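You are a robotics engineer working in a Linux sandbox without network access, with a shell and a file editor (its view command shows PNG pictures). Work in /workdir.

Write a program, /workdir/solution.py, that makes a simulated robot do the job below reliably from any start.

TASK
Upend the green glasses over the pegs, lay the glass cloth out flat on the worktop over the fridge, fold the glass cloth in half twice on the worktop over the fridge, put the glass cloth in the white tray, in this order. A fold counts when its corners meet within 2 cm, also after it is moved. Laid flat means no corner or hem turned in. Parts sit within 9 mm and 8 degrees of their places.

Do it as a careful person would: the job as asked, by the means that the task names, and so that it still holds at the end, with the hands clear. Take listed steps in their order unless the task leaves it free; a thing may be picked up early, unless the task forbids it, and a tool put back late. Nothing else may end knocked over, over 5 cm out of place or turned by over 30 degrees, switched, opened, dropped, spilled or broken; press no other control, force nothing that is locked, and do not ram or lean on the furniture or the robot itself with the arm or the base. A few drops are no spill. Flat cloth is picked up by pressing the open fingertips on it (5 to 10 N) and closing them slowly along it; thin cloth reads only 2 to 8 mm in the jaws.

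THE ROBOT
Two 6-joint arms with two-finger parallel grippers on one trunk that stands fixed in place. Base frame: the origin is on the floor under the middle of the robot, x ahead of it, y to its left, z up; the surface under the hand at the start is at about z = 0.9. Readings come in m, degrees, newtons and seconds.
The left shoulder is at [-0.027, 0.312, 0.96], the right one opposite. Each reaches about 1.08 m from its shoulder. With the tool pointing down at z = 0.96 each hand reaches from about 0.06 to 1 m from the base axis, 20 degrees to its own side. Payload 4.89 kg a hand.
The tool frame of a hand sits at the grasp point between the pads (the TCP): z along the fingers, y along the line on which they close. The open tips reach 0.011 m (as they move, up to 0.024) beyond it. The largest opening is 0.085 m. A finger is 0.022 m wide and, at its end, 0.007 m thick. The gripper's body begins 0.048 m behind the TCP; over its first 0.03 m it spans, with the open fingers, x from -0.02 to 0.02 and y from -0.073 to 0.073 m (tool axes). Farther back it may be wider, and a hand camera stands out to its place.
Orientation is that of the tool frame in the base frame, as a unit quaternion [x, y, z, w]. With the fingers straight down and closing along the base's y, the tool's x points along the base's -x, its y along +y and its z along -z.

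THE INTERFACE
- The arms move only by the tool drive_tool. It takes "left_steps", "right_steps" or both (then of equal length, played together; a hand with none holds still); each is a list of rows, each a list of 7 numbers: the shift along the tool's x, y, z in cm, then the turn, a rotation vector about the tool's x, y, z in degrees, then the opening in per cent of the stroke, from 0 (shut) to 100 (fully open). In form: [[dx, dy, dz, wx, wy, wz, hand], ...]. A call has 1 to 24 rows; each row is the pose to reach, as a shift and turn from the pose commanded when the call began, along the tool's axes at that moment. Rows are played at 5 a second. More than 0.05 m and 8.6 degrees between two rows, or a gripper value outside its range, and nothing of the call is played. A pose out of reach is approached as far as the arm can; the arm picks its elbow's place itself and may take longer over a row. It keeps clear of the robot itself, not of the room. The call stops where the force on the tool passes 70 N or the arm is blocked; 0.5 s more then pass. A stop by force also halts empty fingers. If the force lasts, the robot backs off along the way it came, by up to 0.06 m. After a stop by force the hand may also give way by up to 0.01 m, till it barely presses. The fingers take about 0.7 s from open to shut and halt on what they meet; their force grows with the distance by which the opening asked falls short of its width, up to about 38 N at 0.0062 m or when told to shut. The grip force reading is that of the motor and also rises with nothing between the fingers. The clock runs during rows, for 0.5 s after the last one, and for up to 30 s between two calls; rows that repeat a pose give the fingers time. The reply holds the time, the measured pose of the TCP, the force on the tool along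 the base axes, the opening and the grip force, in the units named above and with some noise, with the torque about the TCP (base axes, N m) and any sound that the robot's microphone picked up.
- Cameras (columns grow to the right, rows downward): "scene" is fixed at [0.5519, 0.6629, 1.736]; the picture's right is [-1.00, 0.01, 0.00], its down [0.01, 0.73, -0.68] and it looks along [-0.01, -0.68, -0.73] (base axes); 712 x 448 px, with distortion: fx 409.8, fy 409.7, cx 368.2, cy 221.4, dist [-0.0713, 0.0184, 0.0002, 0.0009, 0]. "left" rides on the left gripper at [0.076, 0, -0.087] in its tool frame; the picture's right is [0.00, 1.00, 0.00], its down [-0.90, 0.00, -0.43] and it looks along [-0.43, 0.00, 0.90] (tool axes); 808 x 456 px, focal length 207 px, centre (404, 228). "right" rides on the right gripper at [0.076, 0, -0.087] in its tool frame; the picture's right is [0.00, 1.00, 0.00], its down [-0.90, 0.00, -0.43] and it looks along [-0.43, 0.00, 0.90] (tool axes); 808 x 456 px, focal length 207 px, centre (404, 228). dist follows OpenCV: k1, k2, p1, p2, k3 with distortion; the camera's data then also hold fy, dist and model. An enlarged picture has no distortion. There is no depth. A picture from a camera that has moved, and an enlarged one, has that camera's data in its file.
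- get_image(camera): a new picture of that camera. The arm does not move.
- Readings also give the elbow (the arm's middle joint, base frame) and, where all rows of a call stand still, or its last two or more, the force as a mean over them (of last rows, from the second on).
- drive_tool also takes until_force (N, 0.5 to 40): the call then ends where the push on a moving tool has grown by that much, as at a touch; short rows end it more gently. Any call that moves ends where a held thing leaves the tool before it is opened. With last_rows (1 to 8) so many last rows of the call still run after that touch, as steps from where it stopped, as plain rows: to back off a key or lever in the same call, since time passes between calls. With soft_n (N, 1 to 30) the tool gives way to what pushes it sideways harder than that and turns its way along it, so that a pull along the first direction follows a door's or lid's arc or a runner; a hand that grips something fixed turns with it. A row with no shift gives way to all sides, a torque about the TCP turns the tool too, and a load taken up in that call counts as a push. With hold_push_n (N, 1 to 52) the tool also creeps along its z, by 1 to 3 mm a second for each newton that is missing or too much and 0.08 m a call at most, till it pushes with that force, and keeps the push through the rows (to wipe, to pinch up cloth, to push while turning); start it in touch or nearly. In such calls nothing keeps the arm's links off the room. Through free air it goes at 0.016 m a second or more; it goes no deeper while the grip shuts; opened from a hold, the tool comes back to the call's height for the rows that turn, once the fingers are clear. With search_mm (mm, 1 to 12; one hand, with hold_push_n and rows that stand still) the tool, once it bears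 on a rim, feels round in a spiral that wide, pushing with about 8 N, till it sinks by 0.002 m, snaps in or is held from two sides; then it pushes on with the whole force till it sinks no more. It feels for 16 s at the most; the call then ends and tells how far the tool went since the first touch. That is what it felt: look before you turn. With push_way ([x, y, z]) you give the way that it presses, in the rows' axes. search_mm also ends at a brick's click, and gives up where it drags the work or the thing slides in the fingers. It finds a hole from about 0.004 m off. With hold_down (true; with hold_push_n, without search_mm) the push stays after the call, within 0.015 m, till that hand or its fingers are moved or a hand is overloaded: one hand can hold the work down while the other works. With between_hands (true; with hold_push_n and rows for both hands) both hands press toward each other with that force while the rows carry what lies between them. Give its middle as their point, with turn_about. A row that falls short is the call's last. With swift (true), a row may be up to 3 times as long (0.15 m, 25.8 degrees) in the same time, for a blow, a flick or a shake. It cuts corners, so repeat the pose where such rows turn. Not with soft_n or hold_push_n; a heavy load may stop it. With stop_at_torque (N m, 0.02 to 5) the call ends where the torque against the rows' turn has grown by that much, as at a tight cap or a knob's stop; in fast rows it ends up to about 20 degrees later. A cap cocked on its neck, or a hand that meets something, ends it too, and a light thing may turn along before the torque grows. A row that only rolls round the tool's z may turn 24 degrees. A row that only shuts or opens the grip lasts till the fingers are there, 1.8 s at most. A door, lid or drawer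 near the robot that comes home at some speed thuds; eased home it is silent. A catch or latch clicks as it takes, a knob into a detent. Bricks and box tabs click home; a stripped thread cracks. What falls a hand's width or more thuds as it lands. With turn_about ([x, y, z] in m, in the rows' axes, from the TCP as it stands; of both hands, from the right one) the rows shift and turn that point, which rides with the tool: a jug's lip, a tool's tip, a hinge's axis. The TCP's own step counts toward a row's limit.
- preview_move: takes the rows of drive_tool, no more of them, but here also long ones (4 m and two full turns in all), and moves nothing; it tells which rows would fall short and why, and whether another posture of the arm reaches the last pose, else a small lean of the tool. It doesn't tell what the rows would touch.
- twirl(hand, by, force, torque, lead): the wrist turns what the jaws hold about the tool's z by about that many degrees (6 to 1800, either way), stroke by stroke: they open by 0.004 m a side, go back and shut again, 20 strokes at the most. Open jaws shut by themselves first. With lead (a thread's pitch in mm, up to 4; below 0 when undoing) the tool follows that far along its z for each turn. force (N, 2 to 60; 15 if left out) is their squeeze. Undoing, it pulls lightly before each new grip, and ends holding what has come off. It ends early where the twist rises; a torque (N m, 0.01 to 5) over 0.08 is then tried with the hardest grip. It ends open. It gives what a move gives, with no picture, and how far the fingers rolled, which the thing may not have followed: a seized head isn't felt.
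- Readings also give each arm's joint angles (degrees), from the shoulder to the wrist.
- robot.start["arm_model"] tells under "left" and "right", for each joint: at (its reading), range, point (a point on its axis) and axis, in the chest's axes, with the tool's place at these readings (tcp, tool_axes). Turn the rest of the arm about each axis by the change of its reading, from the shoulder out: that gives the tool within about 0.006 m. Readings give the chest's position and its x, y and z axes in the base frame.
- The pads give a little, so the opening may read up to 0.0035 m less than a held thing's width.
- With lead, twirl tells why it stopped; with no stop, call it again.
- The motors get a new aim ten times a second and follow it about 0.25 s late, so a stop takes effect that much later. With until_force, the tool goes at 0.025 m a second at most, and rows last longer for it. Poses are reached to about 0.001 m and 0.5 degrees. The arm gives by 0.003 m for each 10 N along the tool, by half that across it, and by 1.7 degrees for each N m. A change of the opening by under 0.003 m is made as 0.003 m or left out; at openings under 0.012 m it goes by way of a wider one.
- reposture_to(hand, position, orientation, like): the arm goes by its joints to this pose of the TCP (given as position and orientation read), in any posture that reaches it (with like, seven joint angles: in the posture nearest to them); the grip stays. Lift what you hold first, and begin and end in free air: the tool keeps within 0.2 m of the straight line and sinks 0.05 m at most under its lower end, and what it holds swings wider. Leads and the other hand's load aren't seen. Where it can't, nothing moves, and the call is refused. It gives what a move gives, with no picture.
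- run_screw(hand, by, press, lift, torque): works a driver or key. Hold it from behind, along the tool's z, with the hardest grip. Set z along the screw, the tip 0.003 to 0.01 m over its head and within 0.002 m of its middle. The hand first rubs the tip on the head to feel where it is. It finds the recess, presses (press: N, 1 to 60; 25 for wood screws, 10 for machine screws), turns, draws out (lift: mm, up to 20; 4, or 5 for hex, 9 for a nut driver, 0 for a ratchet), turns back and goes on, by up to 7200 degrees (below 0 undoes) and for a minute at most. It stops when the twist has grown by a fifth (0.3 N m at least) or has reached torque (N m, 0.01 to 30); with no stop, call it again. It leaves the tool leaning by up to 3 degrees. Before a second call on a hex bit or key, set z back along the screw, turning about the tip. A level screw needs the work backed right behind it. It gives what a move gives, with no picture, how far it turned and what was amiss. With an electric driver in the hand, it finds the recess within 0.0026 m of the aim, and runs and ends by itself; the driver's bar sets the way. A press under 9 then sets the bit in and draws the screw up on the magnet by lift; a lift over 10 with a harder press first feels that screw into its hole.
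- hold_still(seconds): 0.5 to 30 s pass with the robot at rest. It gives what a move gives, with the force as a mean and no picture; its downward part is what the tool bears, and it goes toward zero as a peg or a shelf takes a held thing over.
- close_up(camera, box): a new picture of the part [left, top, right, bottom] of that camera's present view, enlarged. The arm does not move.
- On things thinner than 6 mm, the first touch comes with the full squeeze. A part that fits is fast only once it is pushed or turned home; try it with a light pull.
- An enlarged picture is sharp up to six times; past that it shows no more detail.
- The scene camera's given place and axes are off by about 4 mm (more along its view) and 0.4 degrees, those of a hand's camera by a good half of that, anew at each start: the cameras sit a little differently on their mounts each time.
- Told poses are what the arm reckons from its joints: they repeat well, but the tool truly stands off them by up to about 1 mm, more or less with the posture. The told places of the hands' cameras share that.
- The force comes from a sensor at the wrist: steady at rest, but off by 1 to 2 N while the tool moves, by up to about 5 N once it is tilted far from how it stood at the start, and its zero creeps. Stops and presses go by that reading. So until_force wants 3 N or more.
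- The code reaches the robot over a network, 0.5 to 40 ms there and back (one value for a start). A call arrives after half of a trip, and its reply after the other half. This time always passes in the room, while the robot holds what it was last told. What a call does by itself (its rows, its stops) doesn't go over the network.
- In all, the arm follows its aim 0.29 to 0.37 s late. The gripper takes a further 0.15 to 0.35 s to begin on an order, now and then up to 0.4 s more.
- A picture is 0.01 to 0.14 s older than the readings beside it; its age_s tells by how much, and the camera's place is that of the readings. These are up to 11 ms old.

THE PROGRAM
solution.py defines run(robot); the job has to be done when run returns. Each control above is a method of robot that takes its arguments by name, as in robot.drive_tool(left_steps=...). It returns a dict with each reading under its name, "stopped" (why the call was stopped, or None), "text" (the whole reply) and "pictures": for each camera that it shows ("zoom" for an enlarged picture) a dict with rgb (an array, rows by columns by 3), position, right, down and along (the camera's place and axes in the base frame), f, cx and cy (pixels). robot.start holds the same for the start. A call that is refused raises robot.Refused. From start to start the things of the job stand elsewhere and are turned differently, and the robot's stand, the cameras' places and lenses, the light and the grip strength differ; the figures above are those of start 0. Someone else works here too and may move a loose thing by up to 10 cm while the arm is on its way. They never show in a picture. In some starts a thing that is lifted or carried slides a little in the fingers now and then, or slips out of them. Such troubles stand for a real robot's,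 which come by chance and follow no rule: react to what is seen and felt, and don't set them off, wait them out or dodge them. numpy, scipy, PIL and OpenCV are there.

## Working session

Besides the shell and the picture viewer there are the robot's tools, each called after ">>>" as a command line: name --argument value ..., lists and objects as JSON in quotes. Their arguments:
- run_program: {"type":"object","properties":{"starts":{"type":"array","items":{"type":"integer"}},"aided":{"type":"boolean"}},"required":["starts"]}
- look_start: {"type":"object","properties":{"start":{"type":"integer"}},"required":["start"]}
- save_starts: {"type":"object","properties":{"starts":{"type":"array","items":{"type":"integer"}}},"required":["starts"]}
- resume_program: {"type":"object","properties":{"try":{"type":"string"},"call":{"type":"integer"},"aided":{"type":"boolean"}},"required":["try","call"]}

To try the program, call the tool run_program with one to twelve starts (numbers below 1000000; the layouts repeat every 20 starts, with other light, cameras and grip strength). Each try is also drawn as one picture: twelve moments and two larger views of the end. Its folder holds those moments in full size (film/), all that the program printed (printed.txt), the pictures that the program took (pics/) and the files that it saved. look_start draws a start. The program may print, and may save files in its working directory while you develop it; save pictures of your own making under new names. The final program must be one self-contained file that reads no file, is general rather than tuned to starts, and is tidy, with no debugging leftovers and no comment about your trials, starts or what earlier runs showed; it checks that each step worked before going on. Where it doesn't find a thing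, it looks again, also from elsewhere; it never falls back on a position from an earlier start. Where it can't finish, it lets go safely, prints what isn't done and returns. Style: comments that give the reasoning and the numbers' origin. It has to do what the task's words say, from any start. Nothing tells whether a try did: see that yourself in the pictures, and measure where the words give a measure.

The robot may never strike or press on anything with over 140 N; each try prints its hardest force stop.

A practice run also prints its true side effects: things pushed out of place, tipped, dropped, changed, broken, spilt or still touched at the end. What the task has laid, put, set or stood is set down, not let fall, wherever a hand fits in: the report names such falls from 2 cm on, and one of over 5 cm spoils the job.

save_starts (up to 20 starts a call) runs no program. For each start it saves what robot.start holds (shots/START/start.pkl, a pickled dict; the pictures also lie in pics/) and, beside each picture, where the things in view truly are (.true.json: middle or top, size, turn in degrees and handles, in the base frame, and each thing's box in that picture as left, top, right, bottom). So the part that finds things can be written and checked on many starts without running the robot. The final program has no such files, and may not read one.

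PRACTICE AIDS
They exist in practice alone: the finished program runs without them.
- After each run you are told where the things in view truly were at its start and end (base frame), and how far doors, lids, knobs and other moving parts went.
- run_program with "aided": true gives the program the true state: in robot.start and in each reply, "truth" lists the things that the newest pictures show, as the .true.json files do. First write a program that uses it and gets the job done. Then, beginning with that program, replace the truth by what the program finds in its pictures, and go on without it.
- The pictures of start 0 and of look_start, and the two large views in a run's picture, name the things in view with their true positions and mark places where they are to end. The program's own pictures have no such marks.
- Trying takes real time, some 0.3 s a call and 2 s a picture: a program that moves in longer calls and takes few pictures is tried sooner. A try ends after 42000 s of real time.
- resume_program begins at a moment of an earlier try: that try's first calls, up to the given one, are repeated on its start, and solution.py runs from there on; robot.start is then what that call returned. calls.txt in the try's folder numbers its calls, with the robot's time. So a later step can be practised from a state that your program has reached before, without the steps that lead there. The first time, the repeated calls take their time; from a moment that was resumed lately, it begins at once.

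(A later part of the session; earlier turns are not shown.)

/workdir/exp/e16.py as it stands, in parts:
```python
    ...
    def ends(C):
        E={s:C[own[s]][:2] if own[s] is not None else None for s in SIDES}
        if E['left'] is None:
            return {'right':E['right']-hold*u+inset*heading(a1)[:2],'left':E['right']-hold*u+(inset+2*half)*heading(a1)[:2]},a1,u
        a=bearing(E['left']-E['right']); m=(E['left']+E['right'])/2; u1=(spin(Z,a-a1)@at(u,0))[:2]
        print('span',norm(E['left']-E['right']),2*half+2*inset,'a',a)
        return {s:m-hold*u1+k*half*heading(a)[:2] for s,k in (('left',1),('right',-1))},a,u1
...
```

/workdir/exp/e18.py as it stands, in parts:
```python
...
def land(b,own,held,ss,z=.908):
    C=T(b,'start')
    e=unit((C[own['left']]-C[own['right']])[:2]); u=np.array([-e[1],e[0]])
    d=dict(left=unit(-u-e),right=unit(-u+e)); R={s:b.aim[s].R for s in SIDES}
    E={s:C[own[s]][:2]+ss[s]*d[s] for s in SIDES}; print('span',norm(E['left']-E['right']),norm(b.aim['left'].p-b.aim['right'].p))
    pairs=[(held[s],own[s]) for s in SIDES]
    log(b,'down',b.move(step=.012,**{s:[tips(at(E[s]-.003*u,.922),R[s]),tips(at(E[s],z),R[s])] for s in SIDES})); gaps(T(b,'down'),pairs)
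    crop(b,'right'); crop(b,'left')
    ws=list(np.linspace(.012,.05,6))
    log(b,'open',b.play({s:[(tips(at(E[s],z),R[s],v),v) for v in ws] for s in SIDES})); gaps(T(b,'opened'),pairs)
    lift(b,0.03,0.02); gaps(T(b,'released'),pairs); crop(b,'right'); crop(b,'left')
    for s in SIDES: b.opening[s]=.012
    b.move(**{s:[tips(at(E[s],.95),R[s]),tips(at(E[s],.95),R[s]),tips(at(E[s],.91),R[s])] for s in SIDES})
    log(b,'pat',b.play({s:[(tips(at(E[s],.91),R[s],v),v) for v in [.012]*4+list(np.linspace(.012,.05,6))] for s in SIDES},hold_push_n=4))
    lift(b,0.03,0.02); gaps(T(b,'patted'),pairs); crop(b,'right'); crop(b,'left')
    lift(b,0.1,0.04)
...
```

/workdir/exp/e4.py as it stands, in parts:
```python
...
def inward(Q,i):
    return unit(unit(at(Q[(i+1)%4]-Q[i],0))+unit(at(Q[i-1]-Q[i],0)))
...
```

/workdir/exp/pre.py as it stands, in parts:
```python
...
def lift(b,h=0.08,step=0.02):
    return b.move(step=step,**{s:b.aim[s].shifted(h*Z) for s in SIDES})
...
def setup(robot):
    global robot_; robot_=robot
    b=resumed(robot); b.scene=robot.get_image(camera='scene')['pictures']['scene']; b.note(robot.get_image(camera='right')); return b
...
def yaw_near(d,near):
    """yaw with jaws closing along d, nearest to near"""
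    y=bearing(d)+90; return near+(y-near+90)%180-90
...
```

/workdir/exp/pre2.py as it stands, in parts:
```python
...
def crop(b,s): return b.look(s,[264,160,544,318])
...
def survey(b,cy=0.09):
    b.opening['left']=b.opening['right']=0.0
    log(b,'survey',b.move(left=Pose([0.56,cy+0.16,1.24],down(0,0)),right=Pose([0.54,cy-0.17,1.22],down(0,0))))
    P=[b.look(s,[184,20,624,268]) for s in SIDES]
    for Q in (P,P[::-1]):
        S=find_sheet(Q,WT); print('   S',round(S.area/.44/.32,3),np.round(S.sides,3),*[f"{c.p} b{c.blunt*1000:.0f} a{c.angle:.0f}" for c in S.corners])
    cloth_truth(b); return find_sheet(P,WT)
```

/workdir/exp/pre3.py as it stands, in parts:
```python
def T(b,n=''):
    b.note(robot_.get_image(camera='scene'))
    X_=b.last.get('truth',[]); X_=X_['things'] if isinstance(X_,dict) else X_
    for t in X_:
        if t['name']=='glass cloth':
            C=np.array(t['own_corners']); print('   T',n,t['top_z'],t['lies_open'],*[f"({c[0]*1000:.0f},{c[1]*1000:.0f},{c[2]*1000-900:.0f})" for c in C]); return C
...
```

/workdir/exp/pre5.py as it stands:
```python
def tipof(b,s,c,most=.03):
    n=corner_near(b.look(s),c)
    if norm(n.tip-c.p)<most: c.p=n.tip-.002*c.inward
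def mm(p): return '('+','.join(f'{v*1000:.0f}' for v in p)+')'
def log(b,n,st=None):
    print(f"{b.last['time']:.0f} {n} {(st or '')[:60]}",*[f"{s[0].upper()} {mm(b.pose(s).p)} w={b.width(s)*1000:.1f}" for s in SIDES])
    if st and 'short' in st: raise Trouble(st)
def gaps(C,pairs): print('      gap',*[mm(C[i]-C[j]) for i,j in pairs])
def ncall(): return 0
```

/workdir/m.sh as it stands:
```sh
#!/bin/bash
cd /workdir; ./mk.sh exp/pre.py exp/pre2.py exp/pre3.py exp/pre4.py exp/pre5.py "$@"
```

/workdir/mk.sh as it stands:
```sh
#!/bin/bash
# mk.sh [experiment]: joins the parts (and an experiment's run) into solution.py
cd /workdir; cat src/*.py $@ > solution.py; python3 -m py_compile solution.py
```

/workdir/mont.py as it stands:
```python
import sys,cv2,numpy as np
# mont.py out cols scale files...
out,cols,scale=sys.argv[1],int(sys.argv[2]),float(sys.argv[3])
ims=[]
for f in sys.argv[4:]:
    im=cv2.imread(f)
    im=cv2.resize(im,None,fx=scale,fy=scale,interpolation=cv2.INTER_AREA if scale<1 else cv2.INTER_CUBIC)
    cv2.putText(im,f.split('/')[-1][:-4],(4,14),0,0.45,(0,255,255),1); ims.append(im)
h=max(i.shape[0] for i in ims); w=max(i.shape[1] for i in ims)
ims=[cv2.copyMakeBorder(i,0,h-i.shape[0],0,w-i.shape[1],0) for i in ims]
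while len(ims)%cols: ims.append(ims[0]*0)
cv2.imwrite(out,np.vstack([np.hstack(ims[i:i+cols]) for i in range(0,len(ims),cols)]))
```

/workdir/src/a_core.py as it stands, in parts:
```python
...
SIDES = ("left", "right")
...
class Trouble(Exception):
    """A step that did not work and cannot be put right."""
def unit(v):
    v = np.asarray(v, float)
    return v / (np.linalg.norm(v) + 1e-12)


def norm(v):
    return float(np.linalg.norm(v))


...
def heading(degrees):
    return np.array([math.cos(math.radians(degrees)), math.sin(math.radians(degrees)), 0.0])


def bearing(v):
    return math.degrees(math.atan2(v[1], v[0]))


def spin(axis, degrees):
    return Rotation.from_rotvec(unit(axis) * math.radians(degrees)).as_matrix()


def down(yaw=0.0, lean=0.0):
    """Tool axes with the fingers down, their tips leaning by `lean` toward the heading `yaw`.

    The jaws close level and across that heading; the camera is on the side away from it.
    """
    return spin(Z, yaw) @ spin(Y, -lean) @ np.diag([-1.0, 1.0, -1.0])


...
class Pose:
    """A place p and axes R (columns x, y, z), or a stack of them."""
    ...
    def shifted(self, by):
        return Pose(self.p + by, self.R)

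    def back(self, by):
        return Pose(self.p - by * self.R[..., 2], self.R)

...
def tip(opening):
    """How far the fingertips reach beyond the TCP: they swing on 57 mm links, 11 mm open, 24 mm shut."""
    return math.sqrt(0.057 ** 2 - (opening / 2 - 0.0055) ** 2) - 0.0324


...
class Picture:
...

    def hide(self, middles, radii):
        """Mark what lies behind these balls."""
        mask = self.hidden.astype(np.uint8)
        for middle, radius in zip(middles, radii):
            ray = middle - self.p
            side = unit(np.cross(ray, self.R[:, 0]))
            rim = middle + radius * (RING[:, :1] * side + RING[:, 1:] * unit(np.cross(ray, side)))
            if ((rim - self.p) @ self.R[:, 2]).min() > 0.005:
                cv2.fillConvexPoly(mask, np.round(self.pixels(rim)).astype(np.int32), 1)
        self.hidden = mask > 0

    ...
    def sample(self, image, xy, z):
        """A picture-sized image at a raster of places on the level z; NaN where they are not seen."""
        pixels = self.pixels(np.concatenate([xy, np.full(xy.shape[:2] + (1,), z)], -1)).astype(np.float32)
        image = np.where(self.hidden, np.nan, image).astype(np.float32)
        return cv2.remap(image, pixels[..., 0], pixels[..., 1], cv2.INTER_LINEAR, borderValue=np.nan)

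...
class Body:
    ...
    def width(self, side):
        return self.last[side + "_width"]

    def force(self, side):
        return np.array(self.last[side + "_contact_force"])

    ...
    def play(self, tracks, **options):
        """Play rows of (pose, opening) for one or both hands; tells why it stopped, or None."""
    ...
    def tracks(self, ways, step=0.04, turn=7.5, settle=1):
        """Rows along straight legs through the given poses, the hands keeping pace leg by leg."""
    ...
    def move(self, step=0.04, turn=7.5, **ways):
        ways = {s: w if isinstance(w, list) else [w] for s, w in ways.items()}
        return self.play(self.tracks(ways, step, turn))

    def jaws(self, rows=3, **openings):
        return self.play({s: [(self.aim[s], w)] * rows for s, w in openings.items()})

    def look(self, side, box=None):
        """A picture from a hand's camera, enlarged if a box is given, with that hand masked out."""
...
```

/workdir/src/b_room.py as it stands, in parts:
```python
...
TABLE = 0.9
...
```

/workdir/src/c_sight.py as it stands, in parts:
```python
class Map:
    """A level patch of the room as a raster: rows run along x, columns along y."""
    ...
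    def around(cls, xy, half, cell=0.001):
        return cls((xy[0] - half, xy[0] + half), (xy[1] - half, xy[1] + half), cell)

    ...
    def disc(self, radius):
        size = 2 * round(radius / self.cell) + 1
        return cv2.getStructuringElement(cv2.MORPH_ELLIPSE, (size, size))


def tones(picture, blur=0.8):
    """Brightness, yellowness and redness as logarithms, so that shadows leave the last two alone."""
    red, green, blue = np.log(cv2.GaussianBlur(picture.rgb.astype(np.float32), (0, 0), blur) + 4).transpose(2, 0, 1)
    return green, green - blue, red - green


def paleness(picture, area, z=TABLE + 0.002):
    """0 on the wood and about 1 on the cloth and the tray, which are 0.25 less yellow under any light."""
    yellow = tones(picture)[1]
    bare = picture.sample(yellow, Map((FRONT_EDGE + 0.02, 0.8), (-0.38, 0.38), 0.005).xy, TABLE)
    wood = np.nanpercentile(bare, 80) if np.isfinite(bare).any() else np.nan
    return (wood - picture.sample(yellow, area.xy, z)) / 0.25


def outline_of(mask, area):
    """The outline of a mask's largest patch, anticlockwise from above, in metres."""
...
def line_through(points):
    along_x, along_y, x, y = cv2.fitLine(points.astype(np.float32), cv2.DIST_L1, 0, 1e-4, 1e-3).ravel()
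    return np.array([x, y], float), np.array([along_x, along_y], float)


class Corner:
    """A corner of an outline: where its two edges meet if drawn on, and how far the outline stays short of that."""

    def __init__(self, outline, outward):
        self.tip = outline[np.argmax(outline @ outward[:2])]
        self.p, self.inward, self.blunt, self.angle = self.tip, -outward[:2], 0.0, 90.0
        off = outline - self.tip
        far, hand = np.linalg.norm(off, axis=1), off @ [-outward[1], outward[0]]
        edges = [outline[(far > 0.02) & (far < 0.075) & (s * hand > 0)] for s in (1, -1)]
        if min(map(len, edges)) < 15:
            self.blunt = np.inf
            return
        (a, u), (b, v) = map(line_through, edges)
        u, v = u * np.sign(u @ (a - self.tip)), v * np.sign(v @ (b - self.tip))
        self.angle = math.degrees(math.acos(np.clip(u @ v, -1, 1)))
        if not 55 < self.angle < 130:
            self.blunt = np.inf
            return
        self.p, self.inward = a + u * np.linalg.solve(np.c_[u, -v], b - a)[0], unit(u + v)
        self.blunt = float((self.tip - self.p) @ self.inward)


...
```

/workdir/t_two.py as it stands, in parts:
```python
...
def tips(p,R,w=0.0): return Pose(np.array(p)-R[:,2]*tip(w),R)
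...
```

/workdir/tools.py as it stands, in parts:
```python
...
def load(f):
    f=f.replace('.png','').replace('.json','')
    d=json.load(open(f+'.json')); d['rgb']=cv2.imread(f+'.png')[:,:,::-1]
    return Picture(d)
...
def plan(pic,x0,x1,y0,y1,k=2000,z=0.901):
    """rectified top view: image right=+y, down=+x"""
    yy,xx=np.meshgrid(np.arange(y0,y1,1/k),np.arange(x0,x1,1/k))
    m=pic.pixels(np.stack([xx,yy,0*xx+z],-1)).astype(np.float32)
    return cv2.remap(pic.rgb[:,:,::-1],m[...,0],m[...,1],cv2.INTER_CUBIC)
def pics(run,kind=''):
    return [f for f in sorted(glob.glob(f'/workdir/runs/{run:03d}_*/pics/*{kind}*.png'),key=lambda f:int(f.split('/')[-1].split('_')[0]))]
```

```bash
cd /workdir && cat > exp/pre6.py <<'EOF'
class Tip:
    def __init__(s,p,d): s.p=np.array(p[:2],float); s.inward=unit(np.array(d[:2],float))
def retip(b,s,c,most=.03,pic=None):
    pic=pic or b.look(s)
    area=Map.around(c.p+0.02*c.inward,0.08); pale=paleness(pic,area)
    mask=cv2.morphologyEx((pale>0.55).astype(np.uint8),cv2.MORPH_OPEN,area.disc(0.002))
    o=outline_of(mask,area)
    if o is None: print('   no outline'); return c
    o=o[np.linalg.norm(o-c.p,axis=1)<most]
    if not len(o): print('   no tip'); return c
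    t=o[np.argmin(o@c.inward)]; print('   retip',s,mm(c.p),mm(t)); return Tip(t-.001*c.inward,c.inward)
def fins(b,C,yaws,depth=.024,w=.064,push=7,zp=.905):
    R={s:down(yaws[s]) for s in C}
    for s in C: b.opening[s]=w
    log(b,'hover',b.move(**{s:[tips(at(c.p+.03*c.inward,1.06),R[s]),tips(at(c.p+.03*c.inward,.99),R[s])] for s,c in C.items()}))
    C={s:retip(b,s,c) for s,c in C.items()}
    def pose(s,v): return tips(at(C[s].p+depth*C[s].inward,zp),R[s],v)
    b.move(**{s:[pose(s,w).shifted(.02*Z),pose(s,w)] for s in C})
    log(b,'pinch',b.play({s:[(pose(s,v),v) for v in [w]*4+list(np.linspace(w,.012,10)[1:])+[0,0]] for s in C},hold_push_n=push))
    if min(b.width(s) for s in C)<.0008: raise Trouble('empty')
def pat(b,C,depth=.022,push=4,z=.91,w=.056):
    R={s:down(yaw_near(np.array([-c.inward[1],c.inward[0]]),bearing(b.aim[s].R[:,0])+180)) for s,c in C.items()}
    for s in C: b.opening[s]=.012
    E={s:c.p+depth*c.inward for s,c in C.items()}
    b.move(**{s:[tips(at(E[s],.96),R[s]),tips(at(E[s],.95),R[s]),tips(at(E[s],z),R[s])] for s in C})
    b.play({s:[(tips(at(E[s],z),R[s],v),v) for v in [.012]*4+list(np.linspace(.012,w,7))] for s in C},hold_push_n=push)
    b.move(**{s:b.aim[s].shifted(.05*Z) for s in C})
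def fingertips(b,s):
    P=b.pose(s); return P.p+P.R[:,2]*tip(0)
class Hem:
    def __init__(h,b,R,out):
        h.b=b; h.R=R; h.out=out; h.half=norm(fingertips(b,'left')-fingertips(b,'right'))/2
        e=fingertips(b,'left')-fingertips(b,'right'); h.hand=np.sign(np.cross(heading(out),e)[2])
        h.mid=(fingertips(b,'left')+fingertips(b,'right'))[:2]/2
    def at(h,p,z,out,tilt=0,half=None):
        e=heading(out+90*h.hand); half=half or h.half
        return {s:Pose(at(p,TABLE+z)+k*half*e-tip(0)*R[:,2],R) for s,k in (('left',1),('right',-1)) for R in [spin(Y,-tilt)@spin(Z,out-h.out)@h.R[s]]}
    def go(h,L,step=.03,name='go'): log(h.b,name,h.b.move(step=step,**{s:[w[s] for w in L] for s in SIDES}))
    def stretch(h,p,z,out,most,tilt=0):
        b=h.b; P=h.at(p,z,out,tilt,most)
        st=b.play(b.tracks({s:[P[s]] for s in SIDES},0.003),until_force=3)
        h.half=norm(fingertips(b,'left')-fingertips(b,'right'))/2-.004; print('   span',round(2*h.half,3),st,b.force('left'),b.force('right'))
def rfold(b,hem,L,out,goal,K=.02,z=.008,stick=.018,use=SIDES,tilt=0):
    u=heading(out)[:2]; goal=np.array(goal,float); H=L-.02; e=heading(out+90*hem.hand)[:2]
    hem.go([hem.at(goal+.04*u,H+.03,out,tilt)],name='hang'); T(b,'hang')
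    hem.go([hem.at(goal-.03*u,H-.03,out,tilt),hem.at(goal-(L/2+.035)*u,H-L/2-.015,out)],.025,'lower'); T(b,'laid')
    sgn=dict(left=1,right=-1)
    B={s:Tip(goal+sgn[s]*(hem.half+.012)*e,-u-sgn[s]*e) for s in SIDES}
    def relook(most):
        for s in SIDES: B[s]=retip(b,s,B[s],most)
    def ret(back,hh):
        E={s:B[s].p+stick*B[s].inward for s in SIDES}; a=bearing(E['left']-E['right'])-90*hem.hand; a=out+(a-out+180)%360-180
        half=min(hem.half,norm(E['left']-E['right'])/2); m=(E['left']+E['right'])/2
        if len(use)==1: m=E[use[0]]-sgn[use[0]]*half*unit(E['left']-E['right'])
        return hem.at(m-back*heading(a)[:2],hh,a,0,half)
    relook(.07); top=L/2-.02-K/2
    hem.go([ret(top,top+K),ret(.045,.045+K)],.02,'return'); T(b,'near'); relook(.03)
    hem.go([ret(.012,.012+K)],.012,'close'); relook(.015)
    hem.go([ret(.002,.02),ret(0,z)],.012,'down'); T(b,'down'); crop(b,'right'); crop(b,'left')
    P={s:b.aim[s] for s in SIDES}
    b.play({s:[(P[s].back(tip(v)-tip(0)),v) for v in np.linspace(.012,.045,5)] for s in SIDES})
    lift(b,.05,.025); T(b,'released')
    return B
def carry(b,hem,tray):
    tx,ty=tray; mid=hem.mid; R=hem.R
    hem.go([hem.at(mid,.04,hem.out),hem.at(mid-[0,.08],.2,hem.out)],name='up'); T(b,'hanging')
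    def put(p,Rl,Rr): return {s:Pose(p+k*hem.half*X-tip(0)*R_[:,2],R_) for s,k,R_ in (('left',-1,Rl),('right',1,Rr))}
    def att(lean,lr):
        return (spin(np.cross(heading(-80),Z),lean)@down(-60), spin(np.cross(heading(-125),Z),lr)@down(60))
    hem.go([put(at((tx,-.2),1.11),*att(30,20)),put(at((tx,ty-.082),1.11),*att(55,55))],name='over'); T(b,'over')
    hem.go([put(at((tx,ty-.082),1.06),*att(55,55)),put(at((tx,ty+.02),.96),*att(35,42)),put(at((tx,ty+.062),.918),*att(28,35))],.02,'lay'); T(b,'laid')
    b.jaws(left=0.024,right=0.024); print(b.force('left'),b.force('right'))
    log(b,'off',b.move(step=0.02,**{s:b.aim[s].back(0.1) for s in SIDES}))
    log(b,'off',b.move(left=[b.aim['left'].shifted([0,.2,.1]),Pose([.45,.1,1.2],down())]))
    b.move(right=[Pose([.55,-.3,1.2],down(60)),Pose([.5,-.4,1.2],down())]); b.look('right',[204,20,604,245]); T(b,'end')
def flatten(b):
    b.move(right=Pose([.62,-.45,1.2],down(60)))
    b.move(left=Pose([.42,-.1,1.15],down(45)))
    fins(b,dict(left=Tip((.364,-.347),(1,1))),dict(left=45)); T(b,'one')
    b.move(left=[b.aim['left'].shifted(.07*Z),tips([.37,-.14,1.0],down(30,15))]); C=T(b,'aside')
    fins(b,dict(right=Tip(C[1],(-1,1))),dict(right=135)); T(b,'two')
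    b.move(right=b.aim['right'].shifted(.09*Z))
    hem=Hem(b,dict(left=down(45),right=down(135)),-90); hem.half=.17
    hem.go([hem.at((.5,-.12),.16,-125),hem.at((.52,.06),.3,-180),hem.at((.55,.06),.36,-180,0,.18)]); hem.half=.18
    hem.stretch((.55,.06),.36,-180,.23); T(b,'hang'); b.look('right')
    hem.go([hem.at((.73,.06),.35,-180,18),hem.at((.68,.06),.28,-180,15),hem.at((.42,.06),.05,-180),hem.at((.365,.06),.007,-180)],name='lay'); T(b,'laid')
    P={s:b.aim[s] for s in SIDES}
    b.play({s:[(P[s].back(tip(v)-tip(0)),v) for v in np.linspace(.012,.045,5)] for s in SIDES}); lift(b,.05,.025); T(b,'released')
    pat(b,{s:Tip(fingertips(b,s)[:2]-.018*heading(y)[:2],heading(y)) for s,y in (('left',-45),('right',45))},z=.907); T(b,'patted')
def corner_of(S,i):
    c=S.corners[i]; return Tip(c.tip,heading(S.yaw-45+90*i))
def fold1(b,S):
    b.move(right=Pose([.42,-.05,1.15],down(-45)),left=Pose([.63,.3,1.15],down(-90)))
    C=dict(left=corner_of(S,3),right=corner_of(S,0)); yaws={s:bearing(c.inward) for s,c in C.items()}
    fins(b,C,yaws); T(b,'pinched'); crop(b,'right'); crop(b,'left')
    hem=Hem(b,{s:down(y) for s,y in yaws.items()},90+S.yaw)
    hem.go([hem.at(hem.mid,.04,hem.out),hem.at((.5,.12),.2,hem.out),hem.at((.46,.03),.32,135),hem.at((.42,-.04),.44,180)])
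    hem.stretch((.42,-.04),.44,180,.16)
    B=rfold(b,hem,.44,180,(.36,-.04)); pat(b,B); T(b,'patted')
def both(b,S,depth,zp):
    b.move(right=Pose([.62,-.25,1.2],down(45)),left=Pose([.42,.12,1.15],down(-45)))
    C=dict(left=corner_of(S,0),right=corner_of(S,3)); yl,yr=bearing(C['left'].inward),bearing(-C['right'].inward)
    fins(b,dict(left=C['left']),dict(left=yl),depth,zp=zp); crop(b,'left')
    p=fingertips(b,'left'); R=down(yl,22); b.move(left=Pose(p+.006*Z-tip(0)*R[:,2],R))
    fins(b,dict(right=C['right']),dict(right=yr),depth,zp=zp); T(b,'pinched'); crop(b,'right')
    return Hem(b,dict(left=R,right=down(yr)),90+S.yaw)
def fold2(b,S):
    hem=both(b,S,.026,.908); x=.465
    hem.go([hem.at(hem.mid,.04,hem.out),hem.at((x,0),.2,90),hem.at((x,0),.32,90)])
    hem.stretch((x,0),.32,90,.11)
    B=rfold(b,hem,.32,90,(x,-.01),z=.013,use=('left',))
    b.move(right=[b.aim['right'].shifted(.1*Z),Pose([.6,-.25,1.2],down(45))])
    pat(b,dict(left=B['left']),z=.915); T(b,'patted')
EOF
cat > exp/e19.py <<'EOF'
def run(robot):
    b=setup(robot); T(b)
    flatten(b)
    S=survey(b,0.06)
    fold1(b,S)
    S=survey(b,-.04)
EOF
sed -i 's#exp/pre5.py#exp/pre5.py exp/pre6.py#' m.sh; ./m.sh exp/e19.py
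```

```text
(no output)
```

>>> resume_program --try "006_start0" --call 150 --aided true

```text
start 0: the program crashed; ended at 360 s after 37 calls; force stops 0; side effects: none; picture: runs/030_start0/film.png
truly, at the start (base frame, m): peg board middle [0.861, -0.254, 0.947], turned -72.0 degrees; green juice glass middle [0.638, -0.128, 0.97], turned -93.0 degrees; green juice glass middle [0.671, -0.285, 0.97], turned -112.0 degrees; green juice glass middle [0.689, -0.37, 0.97], turned -83.0 degrees; green juice glass middle [0.68, -0.442, 0.97], turned -90.0 degrees; green juice glass middle [0.675, -0.522, 0.97], turned -99.0 degrees; glass cloth middle [0.473, -0.271, 0.916], its own corners [[0.364, -0.347, 0.901], [0.594, -0.361, 0.903], [0.588, -0.199, 0.901], [0.357, -0.215, 0.901]], 28% lying open; worktop over the fridge top [0.57, 0.06, 0.9], turned -90.0 degrees; cloth tray top [0.454, -0.483, 0.904], turned -1.0 degrees; white tray middle [0.454, -0.483, 0.915], turned -1.0 degrees
truly, at the end (base frame, m): peg board middle [0.86, -0.254, 0.947], turned -72.0 degrees; green juice glass middle [0.838, -0.186, 0.986], turned -127.0 degrees; green juice glass middle [0.904, -0.384, 0.986], turned -27.0 degrees; green juice glass middle [0.883, -0.32, 0.986], turned 140.0 degrees; green juice glass middle [0.862, -0.252, 0.986], turned 161.0 degrees; glass cloth middle [0.555, 0.252, 0.911], its own corners [[0.326, 0.283, 0.901], [0.652, 0.318, 0.901], [0.687, 0.142, 0.902], [0.546, 0.203, 0.914]], 34% lying open; worktop over the fridge top [0.57, 0.06, 0.9], turned -90.0 degrees; cloth tray top [0.453, -0.436, 0.904], turned -20.0 degrees; teaspoon middle [0.65, 0.415, 0.907], turned -4.0 degrees; kitchen scale tare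 button middle [0.864, 0.205, 0.919], slid to -0.0 (shut 0.0, open 0.002); small wine glass middle [0.62, 0.495, 0.976], turned -90.0 degrees; kettle switch middle [0.834, 0.492, 0.938], turned to 0.0 degrees (shut 0.0, open 14.0); kitchen scale middle [0.95, 0.26, 0.909], turned -90.0 degrees; coaster middle [0.765, 0.53, 0.903], turned -82.0 degrees; dimpled highball glass middle [0.625, 0.61, 0.968], turned -70.0 degrees; kettle middle [0.93, 0.516, 1.014], turned -90.0 degrees
truly, parts that move: kitchen scale tare button slides from 0 (shut) to 2 (open) mm: -0 at the start, -0 to -0 on the way, -0 at the end; fridge wall switch turns from 0 (shut) to 14 (open) degrees: -0 at the start, -0 to -0 on the way, -0 at the end; kettle switch turns from 0 (shut) to 14 (open) degrees: 0 at the start, 0 to 0 on the way, 0 at the end; kettle lid turns from 0 (shut) to 82 (open) degrees: -0 at the start, -0 to -0 on the way, -0 at the end
361,3) (588,-199,1) (357,-215,1)
287 hover  L (385,-326,1014) w=64.0 R (620,-444,1200) w=60.1
   retip left (364,-347) (366,-347)
294 pinch  L (383,-331,926) w=4.3 R (620,-444,1200) w=60.1
   T one 0.95 0.28 (365,-354,4) (594,-360,3) (588,-199,1) (349,-233,1)
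   T aside 1.033 0.33 (355,-152,94) (524,-383,4) (610,-201,1) (354,-186,1)
300 hover  L (374,-138,1023) w=4.3 R (503,-363,1014) w=64.0
   retip right (524,-383) (554,-381)
316 pinch stopped in row 10 (right hand): the held thing left the tool L (374,-138,1023) w=4.3 R (539,-365,927) w=34.3
   T two 1.033 0.31 (355,-152,94) (516,-343,38) (611,-200,1) (354,-186,1)
323 go  L (552,239,1280) w=4.3 R (550,-121,1282) w=26.5
   span 0.452 None [ 1.1  0.7 -0.6] [0.5 0.3 0.3]
   T hang 1.28 0.19 (528,309,357) (534,294,11) (631,123,3) (532,203,184)
334 lay  L (366,286,932) w=3.9 R (365,-167,932) w=26.5
   T laid 0.941 0.32 (343,305,9) (653,318,1) (687,141,2) (547,203,16)
   T released 0.94 0.33 (338,297,4) (653,318,1) (687,141,2) (548,203,15)
   T patted 0.942 0.34 (326,283,1) (652,318,1) (687,142,2) (546,203,14)
354 survey  L (558,222,1240) w=0.0 R (540,-110,1219) w=0.0
   S 0.356 [0.165 0.372 0.12  0.296] [0.467 0.371] b-15 a91 [0.336 0.272] binf a90 [0.683 0.138] b3 a86 [0.736 0.246] b-1 a109
   S 0.351 [0.167 0.374 0.138 0.3  ] [0.464 0.379] b-10 a74 [0.336 0.272] binf a90 [0.68  0.126] b11 a74 [0.736 0.252] b-1 a116
   T 0.942 0.34 [0.326, 0.283, 0.901] [0.652, 0.318, 0.901] [0.687, 0.142, 0.902] [0.546, 0.203, 0.914]
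360 hover the left hand fell short L (698,260,1092) w=63.6 R (471,309,1093) w=64.0
Traceback (most recent call last):
  File "solution.py", line 803, in run
    fold1(b,S)
    ~~~~~^^^^^
  File "solution.py", line 780, in fold1
    fins(b,C,yaws); T(b,'pinched'); crop(b,'right'); crop(b,'left')
    ~~~~^^^^^^^^^^
  File "solution.py", line 700, in fins
    log(b,'hover',b.move(**{s:[tips(at(c.p+.03*c.inward,1.06),R[s]),tips(at(c.p+.03*c.inward,.99),R[s])] for s,c in C.items()}))
    ~~~^^^^^^^^^^^^^^^^^^^^^^^^^^^^^^^^^^^^^^^^^^^^^^^^^^^^^^^^^^^^^^^^^^^^^^^^^^^^^^^^^^^^^^^^^^^^^^^^^^^^^^^^^^^^^^^^^^^^^^^^^
  File "solution.py", line 683, in log
    if st and 'short' in st: raise Trouble(st)
                             ^^^^^^^^^^^^^^^^^
<run_path>.Trouble: the left hand fell short
```

```bash
cd /workdir && python3 - <<'EOF'
from tools import *
import subprocess
P=pics(30); print([p.split('/')[-1] for p in P][-16:])
R=[p for p in P if int(p.split('/')[-1].split('_')[0])>180 and ('right' in p or 'left' in p)]
subprocess.run(['python3','mont.py','v/a.png','2','0.8']+R[:4])
EOF
```

```text
['183_scene.png', '184_right.png', '185_scene.png', '189_left.png', '193_scene.png', '195_scene.png', '197_right.png', '201_scene.png', '205_scene.png', '206_right.png', '209_scene.png', '212_scene.png', '216_scene.png', '218_zoom.png', '219_zoom.png']
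```

View /workdir/v/a.png

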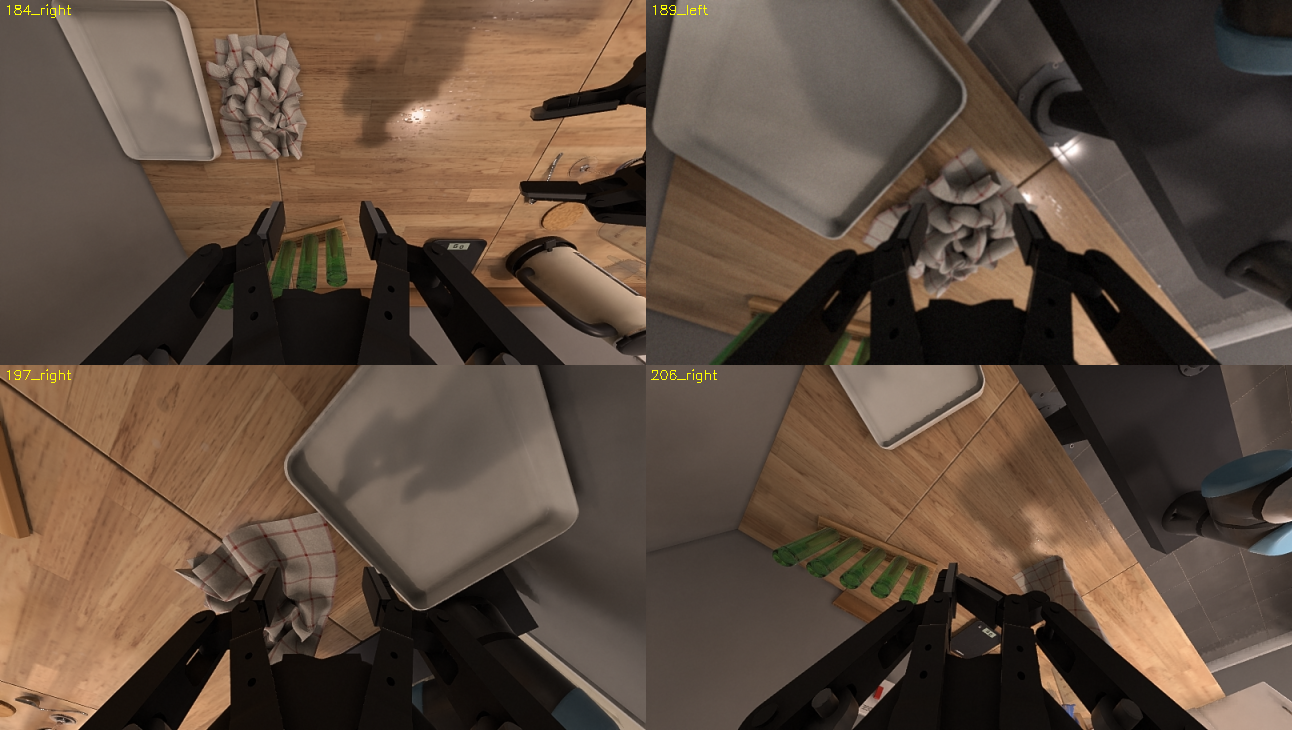

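```bash
cd /workdir
cat > exp/e20.py <<'EOF'
def slide(b,p,q,R,push=3,z=.925):
    b.opening['right']=.085
    b.move(right=[tips(at(p,1.05),R,.085),tips(at(p,z),R,.085)])
    n=int(norm(q-p)/.02)+1
    log(b,'slide',b.play({'right':[(tips(at(p+(q-p)*t,z),R,.085),.085) for t in [0]*7+list(np.linspace(0,1,n+1)[1:])+[1]]},hold_push_n=push))
    b.move(right=b.aim['right'].shifted(.12*Z))
def run(robot):
    b=setup(robot); T(b)
    slide(b,np.array([.48,-.30]),np.array([.48,-.06]),down(90)); T(b,'slid')
    b.opening['right']=0
    b.move(right=Pose([.53,-.1,1.12],down(0)))
    b.look('right',[204,20,604,245]); T(b)
EOF
./m.sh exp/e20.py
```

```text
(no output)
```

>>> resume_program --try "006_start0" --call 150 --aided true

```text
start 0: the program ran to its end; ended at 292 s after 10 calls; force stops 0; side effects: none; picture: runs/031_start0/film.png
truly, at the start (base frame, m): peg board middle [0.861, -0.254, 0.947], turned -72.0 degrees; green juice glass middle [0.638, -0.128, 0.97], turned -93.0 degrees; green juice glass middle [0.671, -0.285, 0.97], turned -112.0 degrees; green juice glass middle [0.689, -0.37, 0.97], turned -83.0 degrees; green juice glass middle [0.68, -0.442, 0.97], turned -90.0 degrees; green juice glass middle [0.675, -0.522, 0.97], turned -99.0 degrees; glass cloth middle [0.473, -0.271, 0.916], its own corners [[0.364, -0.347, 0.901], [0.594, -0.361, 0.903], [0.588, -0.199, 0.901], [0.357, -0.215, 0.901]], 28% lying open; worktop over the fridge top [0.57, 0.06, 0.9], turned -90.0 degrees; cloth tray top [0.454, -0.483, 0.904], turned -1.0 degrees; white tray middle [0.454, -0.483, 0.915], turned -1.0 degrees
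truly, at the end (base frame, m): peg board middle [0.86, -0.254, 0.947], turned -72.0 degrees; green juice glass middle [0.817, -0.118, 0.986], turned -147.0 degrees; green juice glass middle [0.838, -0.186, 0.986], turned -127.0 degrees; green juice glass middle [0.904, -0.384, 0.986], turned -27.0 degrees; green juice glass middle [0.883, -0.32, 0.986], turned 140.0 degrees; green juice glass middle [0.862, -0.252, 0.986], turned 161.0 degrees; glass cloth middle [0.475, -0.097, 0.911], its own corners [[0.363, -0.297, 0.901], [0.637, -0.135, 0.903], [0.63, -0.037, 0.907], [0.352, -0.142, 0.901]], 52% lying open; worktop over the fridge top [0.57, 0.06, 0.9], turned -90.0 degrees; cloth tray top [0.454, -0.483, 0.904], turned -1.0 degrees; kitchen scale tare button middle [0.864, 0.205, 0.919], slid to -0.0 (shut 0.0, open 0.002); teaspoon middle [0.65, 0.415, 0.907], turned -4.0 degrees; white tray middle [0.454, -0.483, 0.915], turned -1.0 degrees
truly, parts that move: kitchen scale tare button slides from 0 (shut) to 2 (open) mm: -0 at the start, -0 to -0 on the way, -0 at the end
   T  0.948 0.28 (364,-347,1) (594,-361,3) (588,-199,1) (357,-215,1)
287 slide  L (518,69,1133) w=74.1 R (480,-61,919) w=84.6
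   T slid 0.95 0.52 (363,-297,1) (637,-135,3) (630,-37,7) (352,-142,1)
   T  0.95 0.52 (363,-297,1) (637,-135,3) (630,-37,7) (352,-142,1)
```

```bash
cd /workdir && python3 - <<'EOF'
from tools import *
P=pics(31,'zoom'); print(P[-1])
p=load(P[-1]); cv2.imwrite('v/a.png',plan(p,.31,.72,-.42,.12,1600))
EOF
```

```text
/workdir/runs/031_start0/pics/192_zoom.png
```

View /workdir/v/a.png

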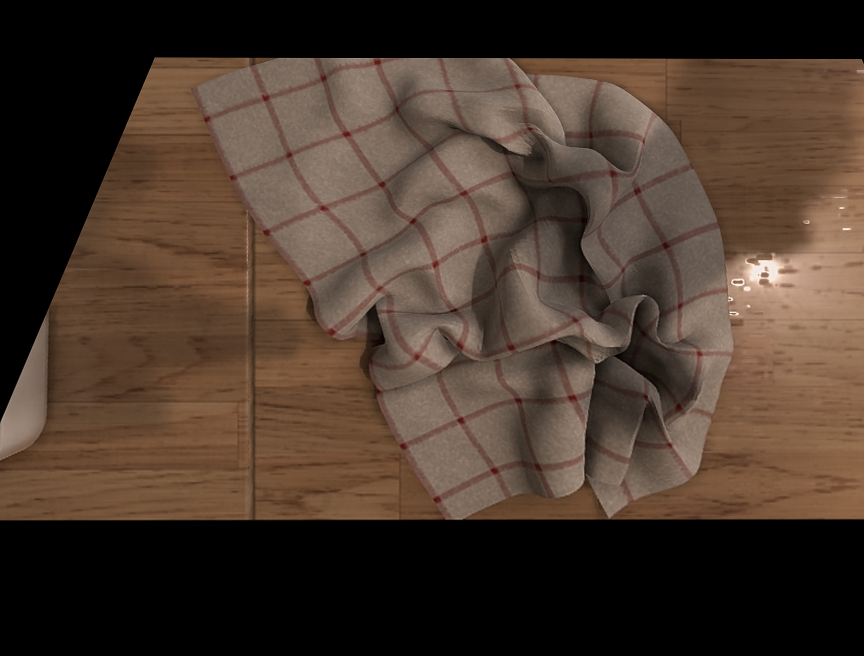

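```bash
cd /workdir
python3 - <<'EOF'
s=open('src/c_sight.py').read()
i=s.index('class Corner:')
s=s[:i]+'''def cross(a, b):
    return a[..., 0] * b[..., 1] - a[..., 1] * b[..., 0]


class Corner:
    """A corner's tip and the headings of its two edges: the first lies clockwise of the second, by `angle`."""

    def __init__(self, tip_xy, inward, angle=90.0, long_first=None):
        self.p, self.heading, self.angle, self.long_first = np.array(tip_xy[:2], float), inward, angle, long_first
        self.inward = heading(inward)[:2]

    def edge(self, first):
        return self.heading + (-0.5 if first else 0.5) * self.angle

    def moved(self, tip_xy):
        return Corner(tip_xy, self.heading, self.angle, self.long_first)


def true_corner(outline, index, pictures):
    """The cloth's own corner at this point of its outline, or None where folds make the bend.

    The red lines are 40 mm apart. One runs along each long edge, and the first cross line lies 20 mm
    from the short edge: so the lines tell an own corner, and which of its edges is the long one.
    """
    point, reach = outline[index], np.arange(7, 36)
    lines = [line_through(outline[(index + s * reach) % len(outline)]) for s in (1, -1)]
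    u, v = [way * np.sign(way @ (on - point)) for on, way in lines]
    angle = math.degrees(math.atan2(cross(u, v), u @ v))
    if not 62 < angle < 118:
        return None
    meet = lines[0][0] + u * cross(lines[1][0] - lines[0][0], v) / cross(u, v)
    if norm(meet - point) > 0.011:
        return None
    steps = np.arange(0.006, 0.05, 0.001)
    patch = meet + steps[:, None, None] * u + steps[None, :, None] * v
    for picture in sorted(pictures, key=lambda picture: norm(picture.p[:2] - point)):
        red = picture.sample(picture.tones[2], patch, TABLE + 0.002)
        if np.isnan(red).any():
            continue
        # Along each edge: how much redder it gets about 20 mm from the corner than about 40 mm from it.
        first, second = [np.mean(band[np.abs(steps - 0.02) < 0.007].max(0) - band[np.abs(steps - 0.04) < 0.007].max(0))
                         for band in (red[:, steps < 0.034], red.T[:, steps < 0.034])]
        print('      corner', np.round(point, 3), round(angle), round(norm(meet - point), 3), round(first, 3), round(second, 3))  # dev
        if first * second < 0 and min(abs(first), abs(second)) > 0.03:
            return Corner((meet + point) / 2, bearing(u + v), angle, bool(first > 0))
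    return None


class Sheet:
    """The cloth as it lies: its outline, the box round it, and those of its own corners that lie open."""

    def __init__(self, outline, pictures):
        self.outline, self.pictures = outline, pictures
        self.area = cv2.contourArea(outline.astype(np.float32))
        middle, _, angle = cv2.minAreaRect(outline.astype(np.float32))
        self.middle, self.yaw = np.array(middle, float), (angle + 45) % 90 - 45
        # Anticlockwise: near left, near right, far right, far left.
        self.ends = [Corner(outline[np.argmin(outline @ heading(inward)[:2])], inward)
                     for inward in self.yaw - 45 + 90 * np.arange(4)]
        self.sides = np.array([norm(self.ends[(i + 1) % 4].p - self.ends[i].p) for i in range(4)])
        ahead, behind = np.roll(outline, -18, 0) - outline, np.roll(outline, 18, 0) - outline
        bend = np.arctan2(cross(ahead, behind), (ahead * behind).sum(1)) % (2 * math.pi)
        sharp = np.flatnonzero((bend < math.radians(130)) & (bend == ndimage.minimum_filter1d(bend, 41, mode="wrap")))
        self.corners = []
        for corner in filter(None, (true_corner(outline, i, pictures) for i in sharp)):
            if all(norm(corner.p - known.p) > 0.02 for known in self.corners):
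                self.corners.append(corner)


def pale_outline(pictures, area, without=None):
    """The largest pale patch in the first picture; the others fill its blind spots and rule out the lamp's glare."""
    views = [paleness(picture, area) for picture in pictures]
    pale, possible = views[0], np.ones(area.xy.shape[:2], bool) if without is None else ~without
    for view in views[1:]:
        possible &= cv2.dilate((~(view < 0.55)).astype(np.uint8), area.disc(0.004)) > 0
        pale = np.where(np.isnan(pale), view, pale)
    mask = cv2.morphologyEx(((pale > 0.55) & possible).astype(np.uint8), cv2.MORPH_CLOSE, area.disc(0.002))
    outline = outline_of(cv2.morphologyEx(mask, cv2.MORPH_OPEN, area.disc(0.002)), area)
    return outline if outline is not None and len(outline) > 100 else None
'''
s=s.replace('''def tones(picture, blur=0.8):
    """Brightness, yellowness and redness as logarithms, so that shadows leave the last two alone."""
    red, green, blue = np.log(cv2.GaussianBlur(picture.rgb.astype(np.float32), (0, 0), blur) + 4).transpose(2, 0, 1)
    return green, green - blue, red - green


''','').replace('tones(picture)[1]','picture.tones[1]')
open('src/c_sight.py','w').write(s)
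s=open('src/a_core.py').read()
s=s.replace('''    def hide(self, middles, radii):''','''    @functools.cached_property
    def tones(self):
        """Brightness, yellowness and redness as logarithms, so that shadows leave the last two alone."""
        red, green, blue = np.log(cv2.GaussianBlur(self.rgb.astype(np.float32), (0, 0), 0.8) + 4).transpose(2, 0, 1)
        return green, green - blue, red - green

    def hide(self, middles, radii):''')
open('src/a_core.py','w').write(s)
EOF
cat > t_corner.py <<'EOF'
from tools import *
import os
A=Map((0.305,0.82),(-0.375,0.40))
def show(fs,name):
    P=[load(f) for f in fs]; o=pale_outline(P,A); print(name)
    S=Sheet(o,P); print('  ',round(S.area/.44/.32,3),np.round(S.sides,3),[(np.round(c.p,3).tolist(),round(c.heading),c.long_first) for c in S.corners])
show([pics(31,'zoom')[-1]],'slid')
show(pics(29,'zoom')[1:3],'flat')
show(pics(29,'zoom')[-2:],'folded')
show(pics(30,'zoom')[-2:],'mess')
show([pics(9,'zoom')[-1]],'95')
show(['shots/0/pics/000_right'],'heap')
EOF
python3 t_corner.py
```

```text
slid
      corner [ 0.366 -0.299] 87 0.001 0.172 -0.23
      corner [ 0.519 -0.212] 111 0.006 -0.115 -0.026
      corner [ 0.633 -0.14 ] 100 0.003 -0.218 0.162
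      corner [0.493 0.113] 111 0.002 -0.043 -0.004
      corner [0.462 0.1  ] 90 0.004 0.002 -0.005
   0.495 [0.198 0.311 0.289 0.26 ] [([0.365, -0.299], 66, True), ([0.634, -0.139], 164, False)]
flat
      corner [ 0.419 -0.113] 104 0.002 -0.204 0.139
      corner [ 0.725 -0.126] 78 0.003 0.103 -0.135
      corner [0.717 0.306] 104 0.003 -0.096 0.086
      corner [0.414 0.318] 85 0.003 0.105 -0.146
   0.956 [0.431 0.306 0.431 0.304] [([0.42, -0.114], 57, False), ([0.725, -0.128], 133, True), ([0.717, 0.307], -125, False), ([0.413, 0.319], -42, True)]
folded
      corner [ 0.422 -0.138] 95 0.005 0.047 -0.098
      corner [ 0.621 -0.148] 72 0.004 -0.133 -0.117
      corner [ 0.621 -0.148] 72 0.004 -0.083 -0.039
      corner [0.598 0.179] 89 0.002 -0.087 -0.107
      corner [0.598 0.179] 89 0.002 -0.156 -0.14
      corner [0.385 0.156] 92 0.003 -0.123 0.071
   0.47 [0.3   0.197 0.328 0.213] [([0.42, -0.14], 47, True), ([0.384, 0.157], -37, False)]
mess
      corner [0.335 0.274] 97 0.006 0.079 -0.062
      corner [0.685 0.142] 91 0.003 0.097 -0.118
      corner [0.54  0.398] 111 0.004 -0.003 0.019
      corner [0.457 0.381] 69 0.004 0.013 -0.0
   0.359 [0.182 0.372 0.119 0.3  ] [([0.338, 0.275], -14, True), ([0.684, 0.141], 107, True)]
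95
      corner [ 0.683 -0.108] 90 0.0 0.154 -0.216
      corner [0.623 0.324] 89 0.0 -0.183 0.128
      corner [0.411 0.367] 117 0.004 -0.019 -0.024
      corner [0.41  0.367] 117 0.003 -0.018 -0.023
      corner [0.355 0.356] 71 0.006 0.002 0.03
      corner [0.355 0.286] 79 0.004 0.077 -0.119
   0.932 [0.485 0.3   0.436 0.269] [([0.683, -0.108], 139, True), ([0.623, 0.324], -120, False), ([0.354, 0.288], -40, True)]
heap
      corner [ 0.367 -0.351] 84 0.003 0.071 -0.048
      corner [ 0.592 -0.363] 100 0.001 -0.112 0.085
      corner [ 0.593 -0.194] 72 0.002 0.04 -0.041
      corner [ 0.474 -0.079] 91 0.003 -0.006 0.001
      corner [ 0.442 -0.062] 93 0.008 -0.012 0.019
      corner [ 0.422 -0.085] 117 0.005 0.01 0.001
      corner [ 0.36  -0.221] 114 0.003 0.109 0.123
   0.329 [0.281 0.223 0.171 0.208] [([0.366, -0.351], 35, True), ([0.592, -0.364], 140, False), ([0.592, -0.193], -128, True)]
```

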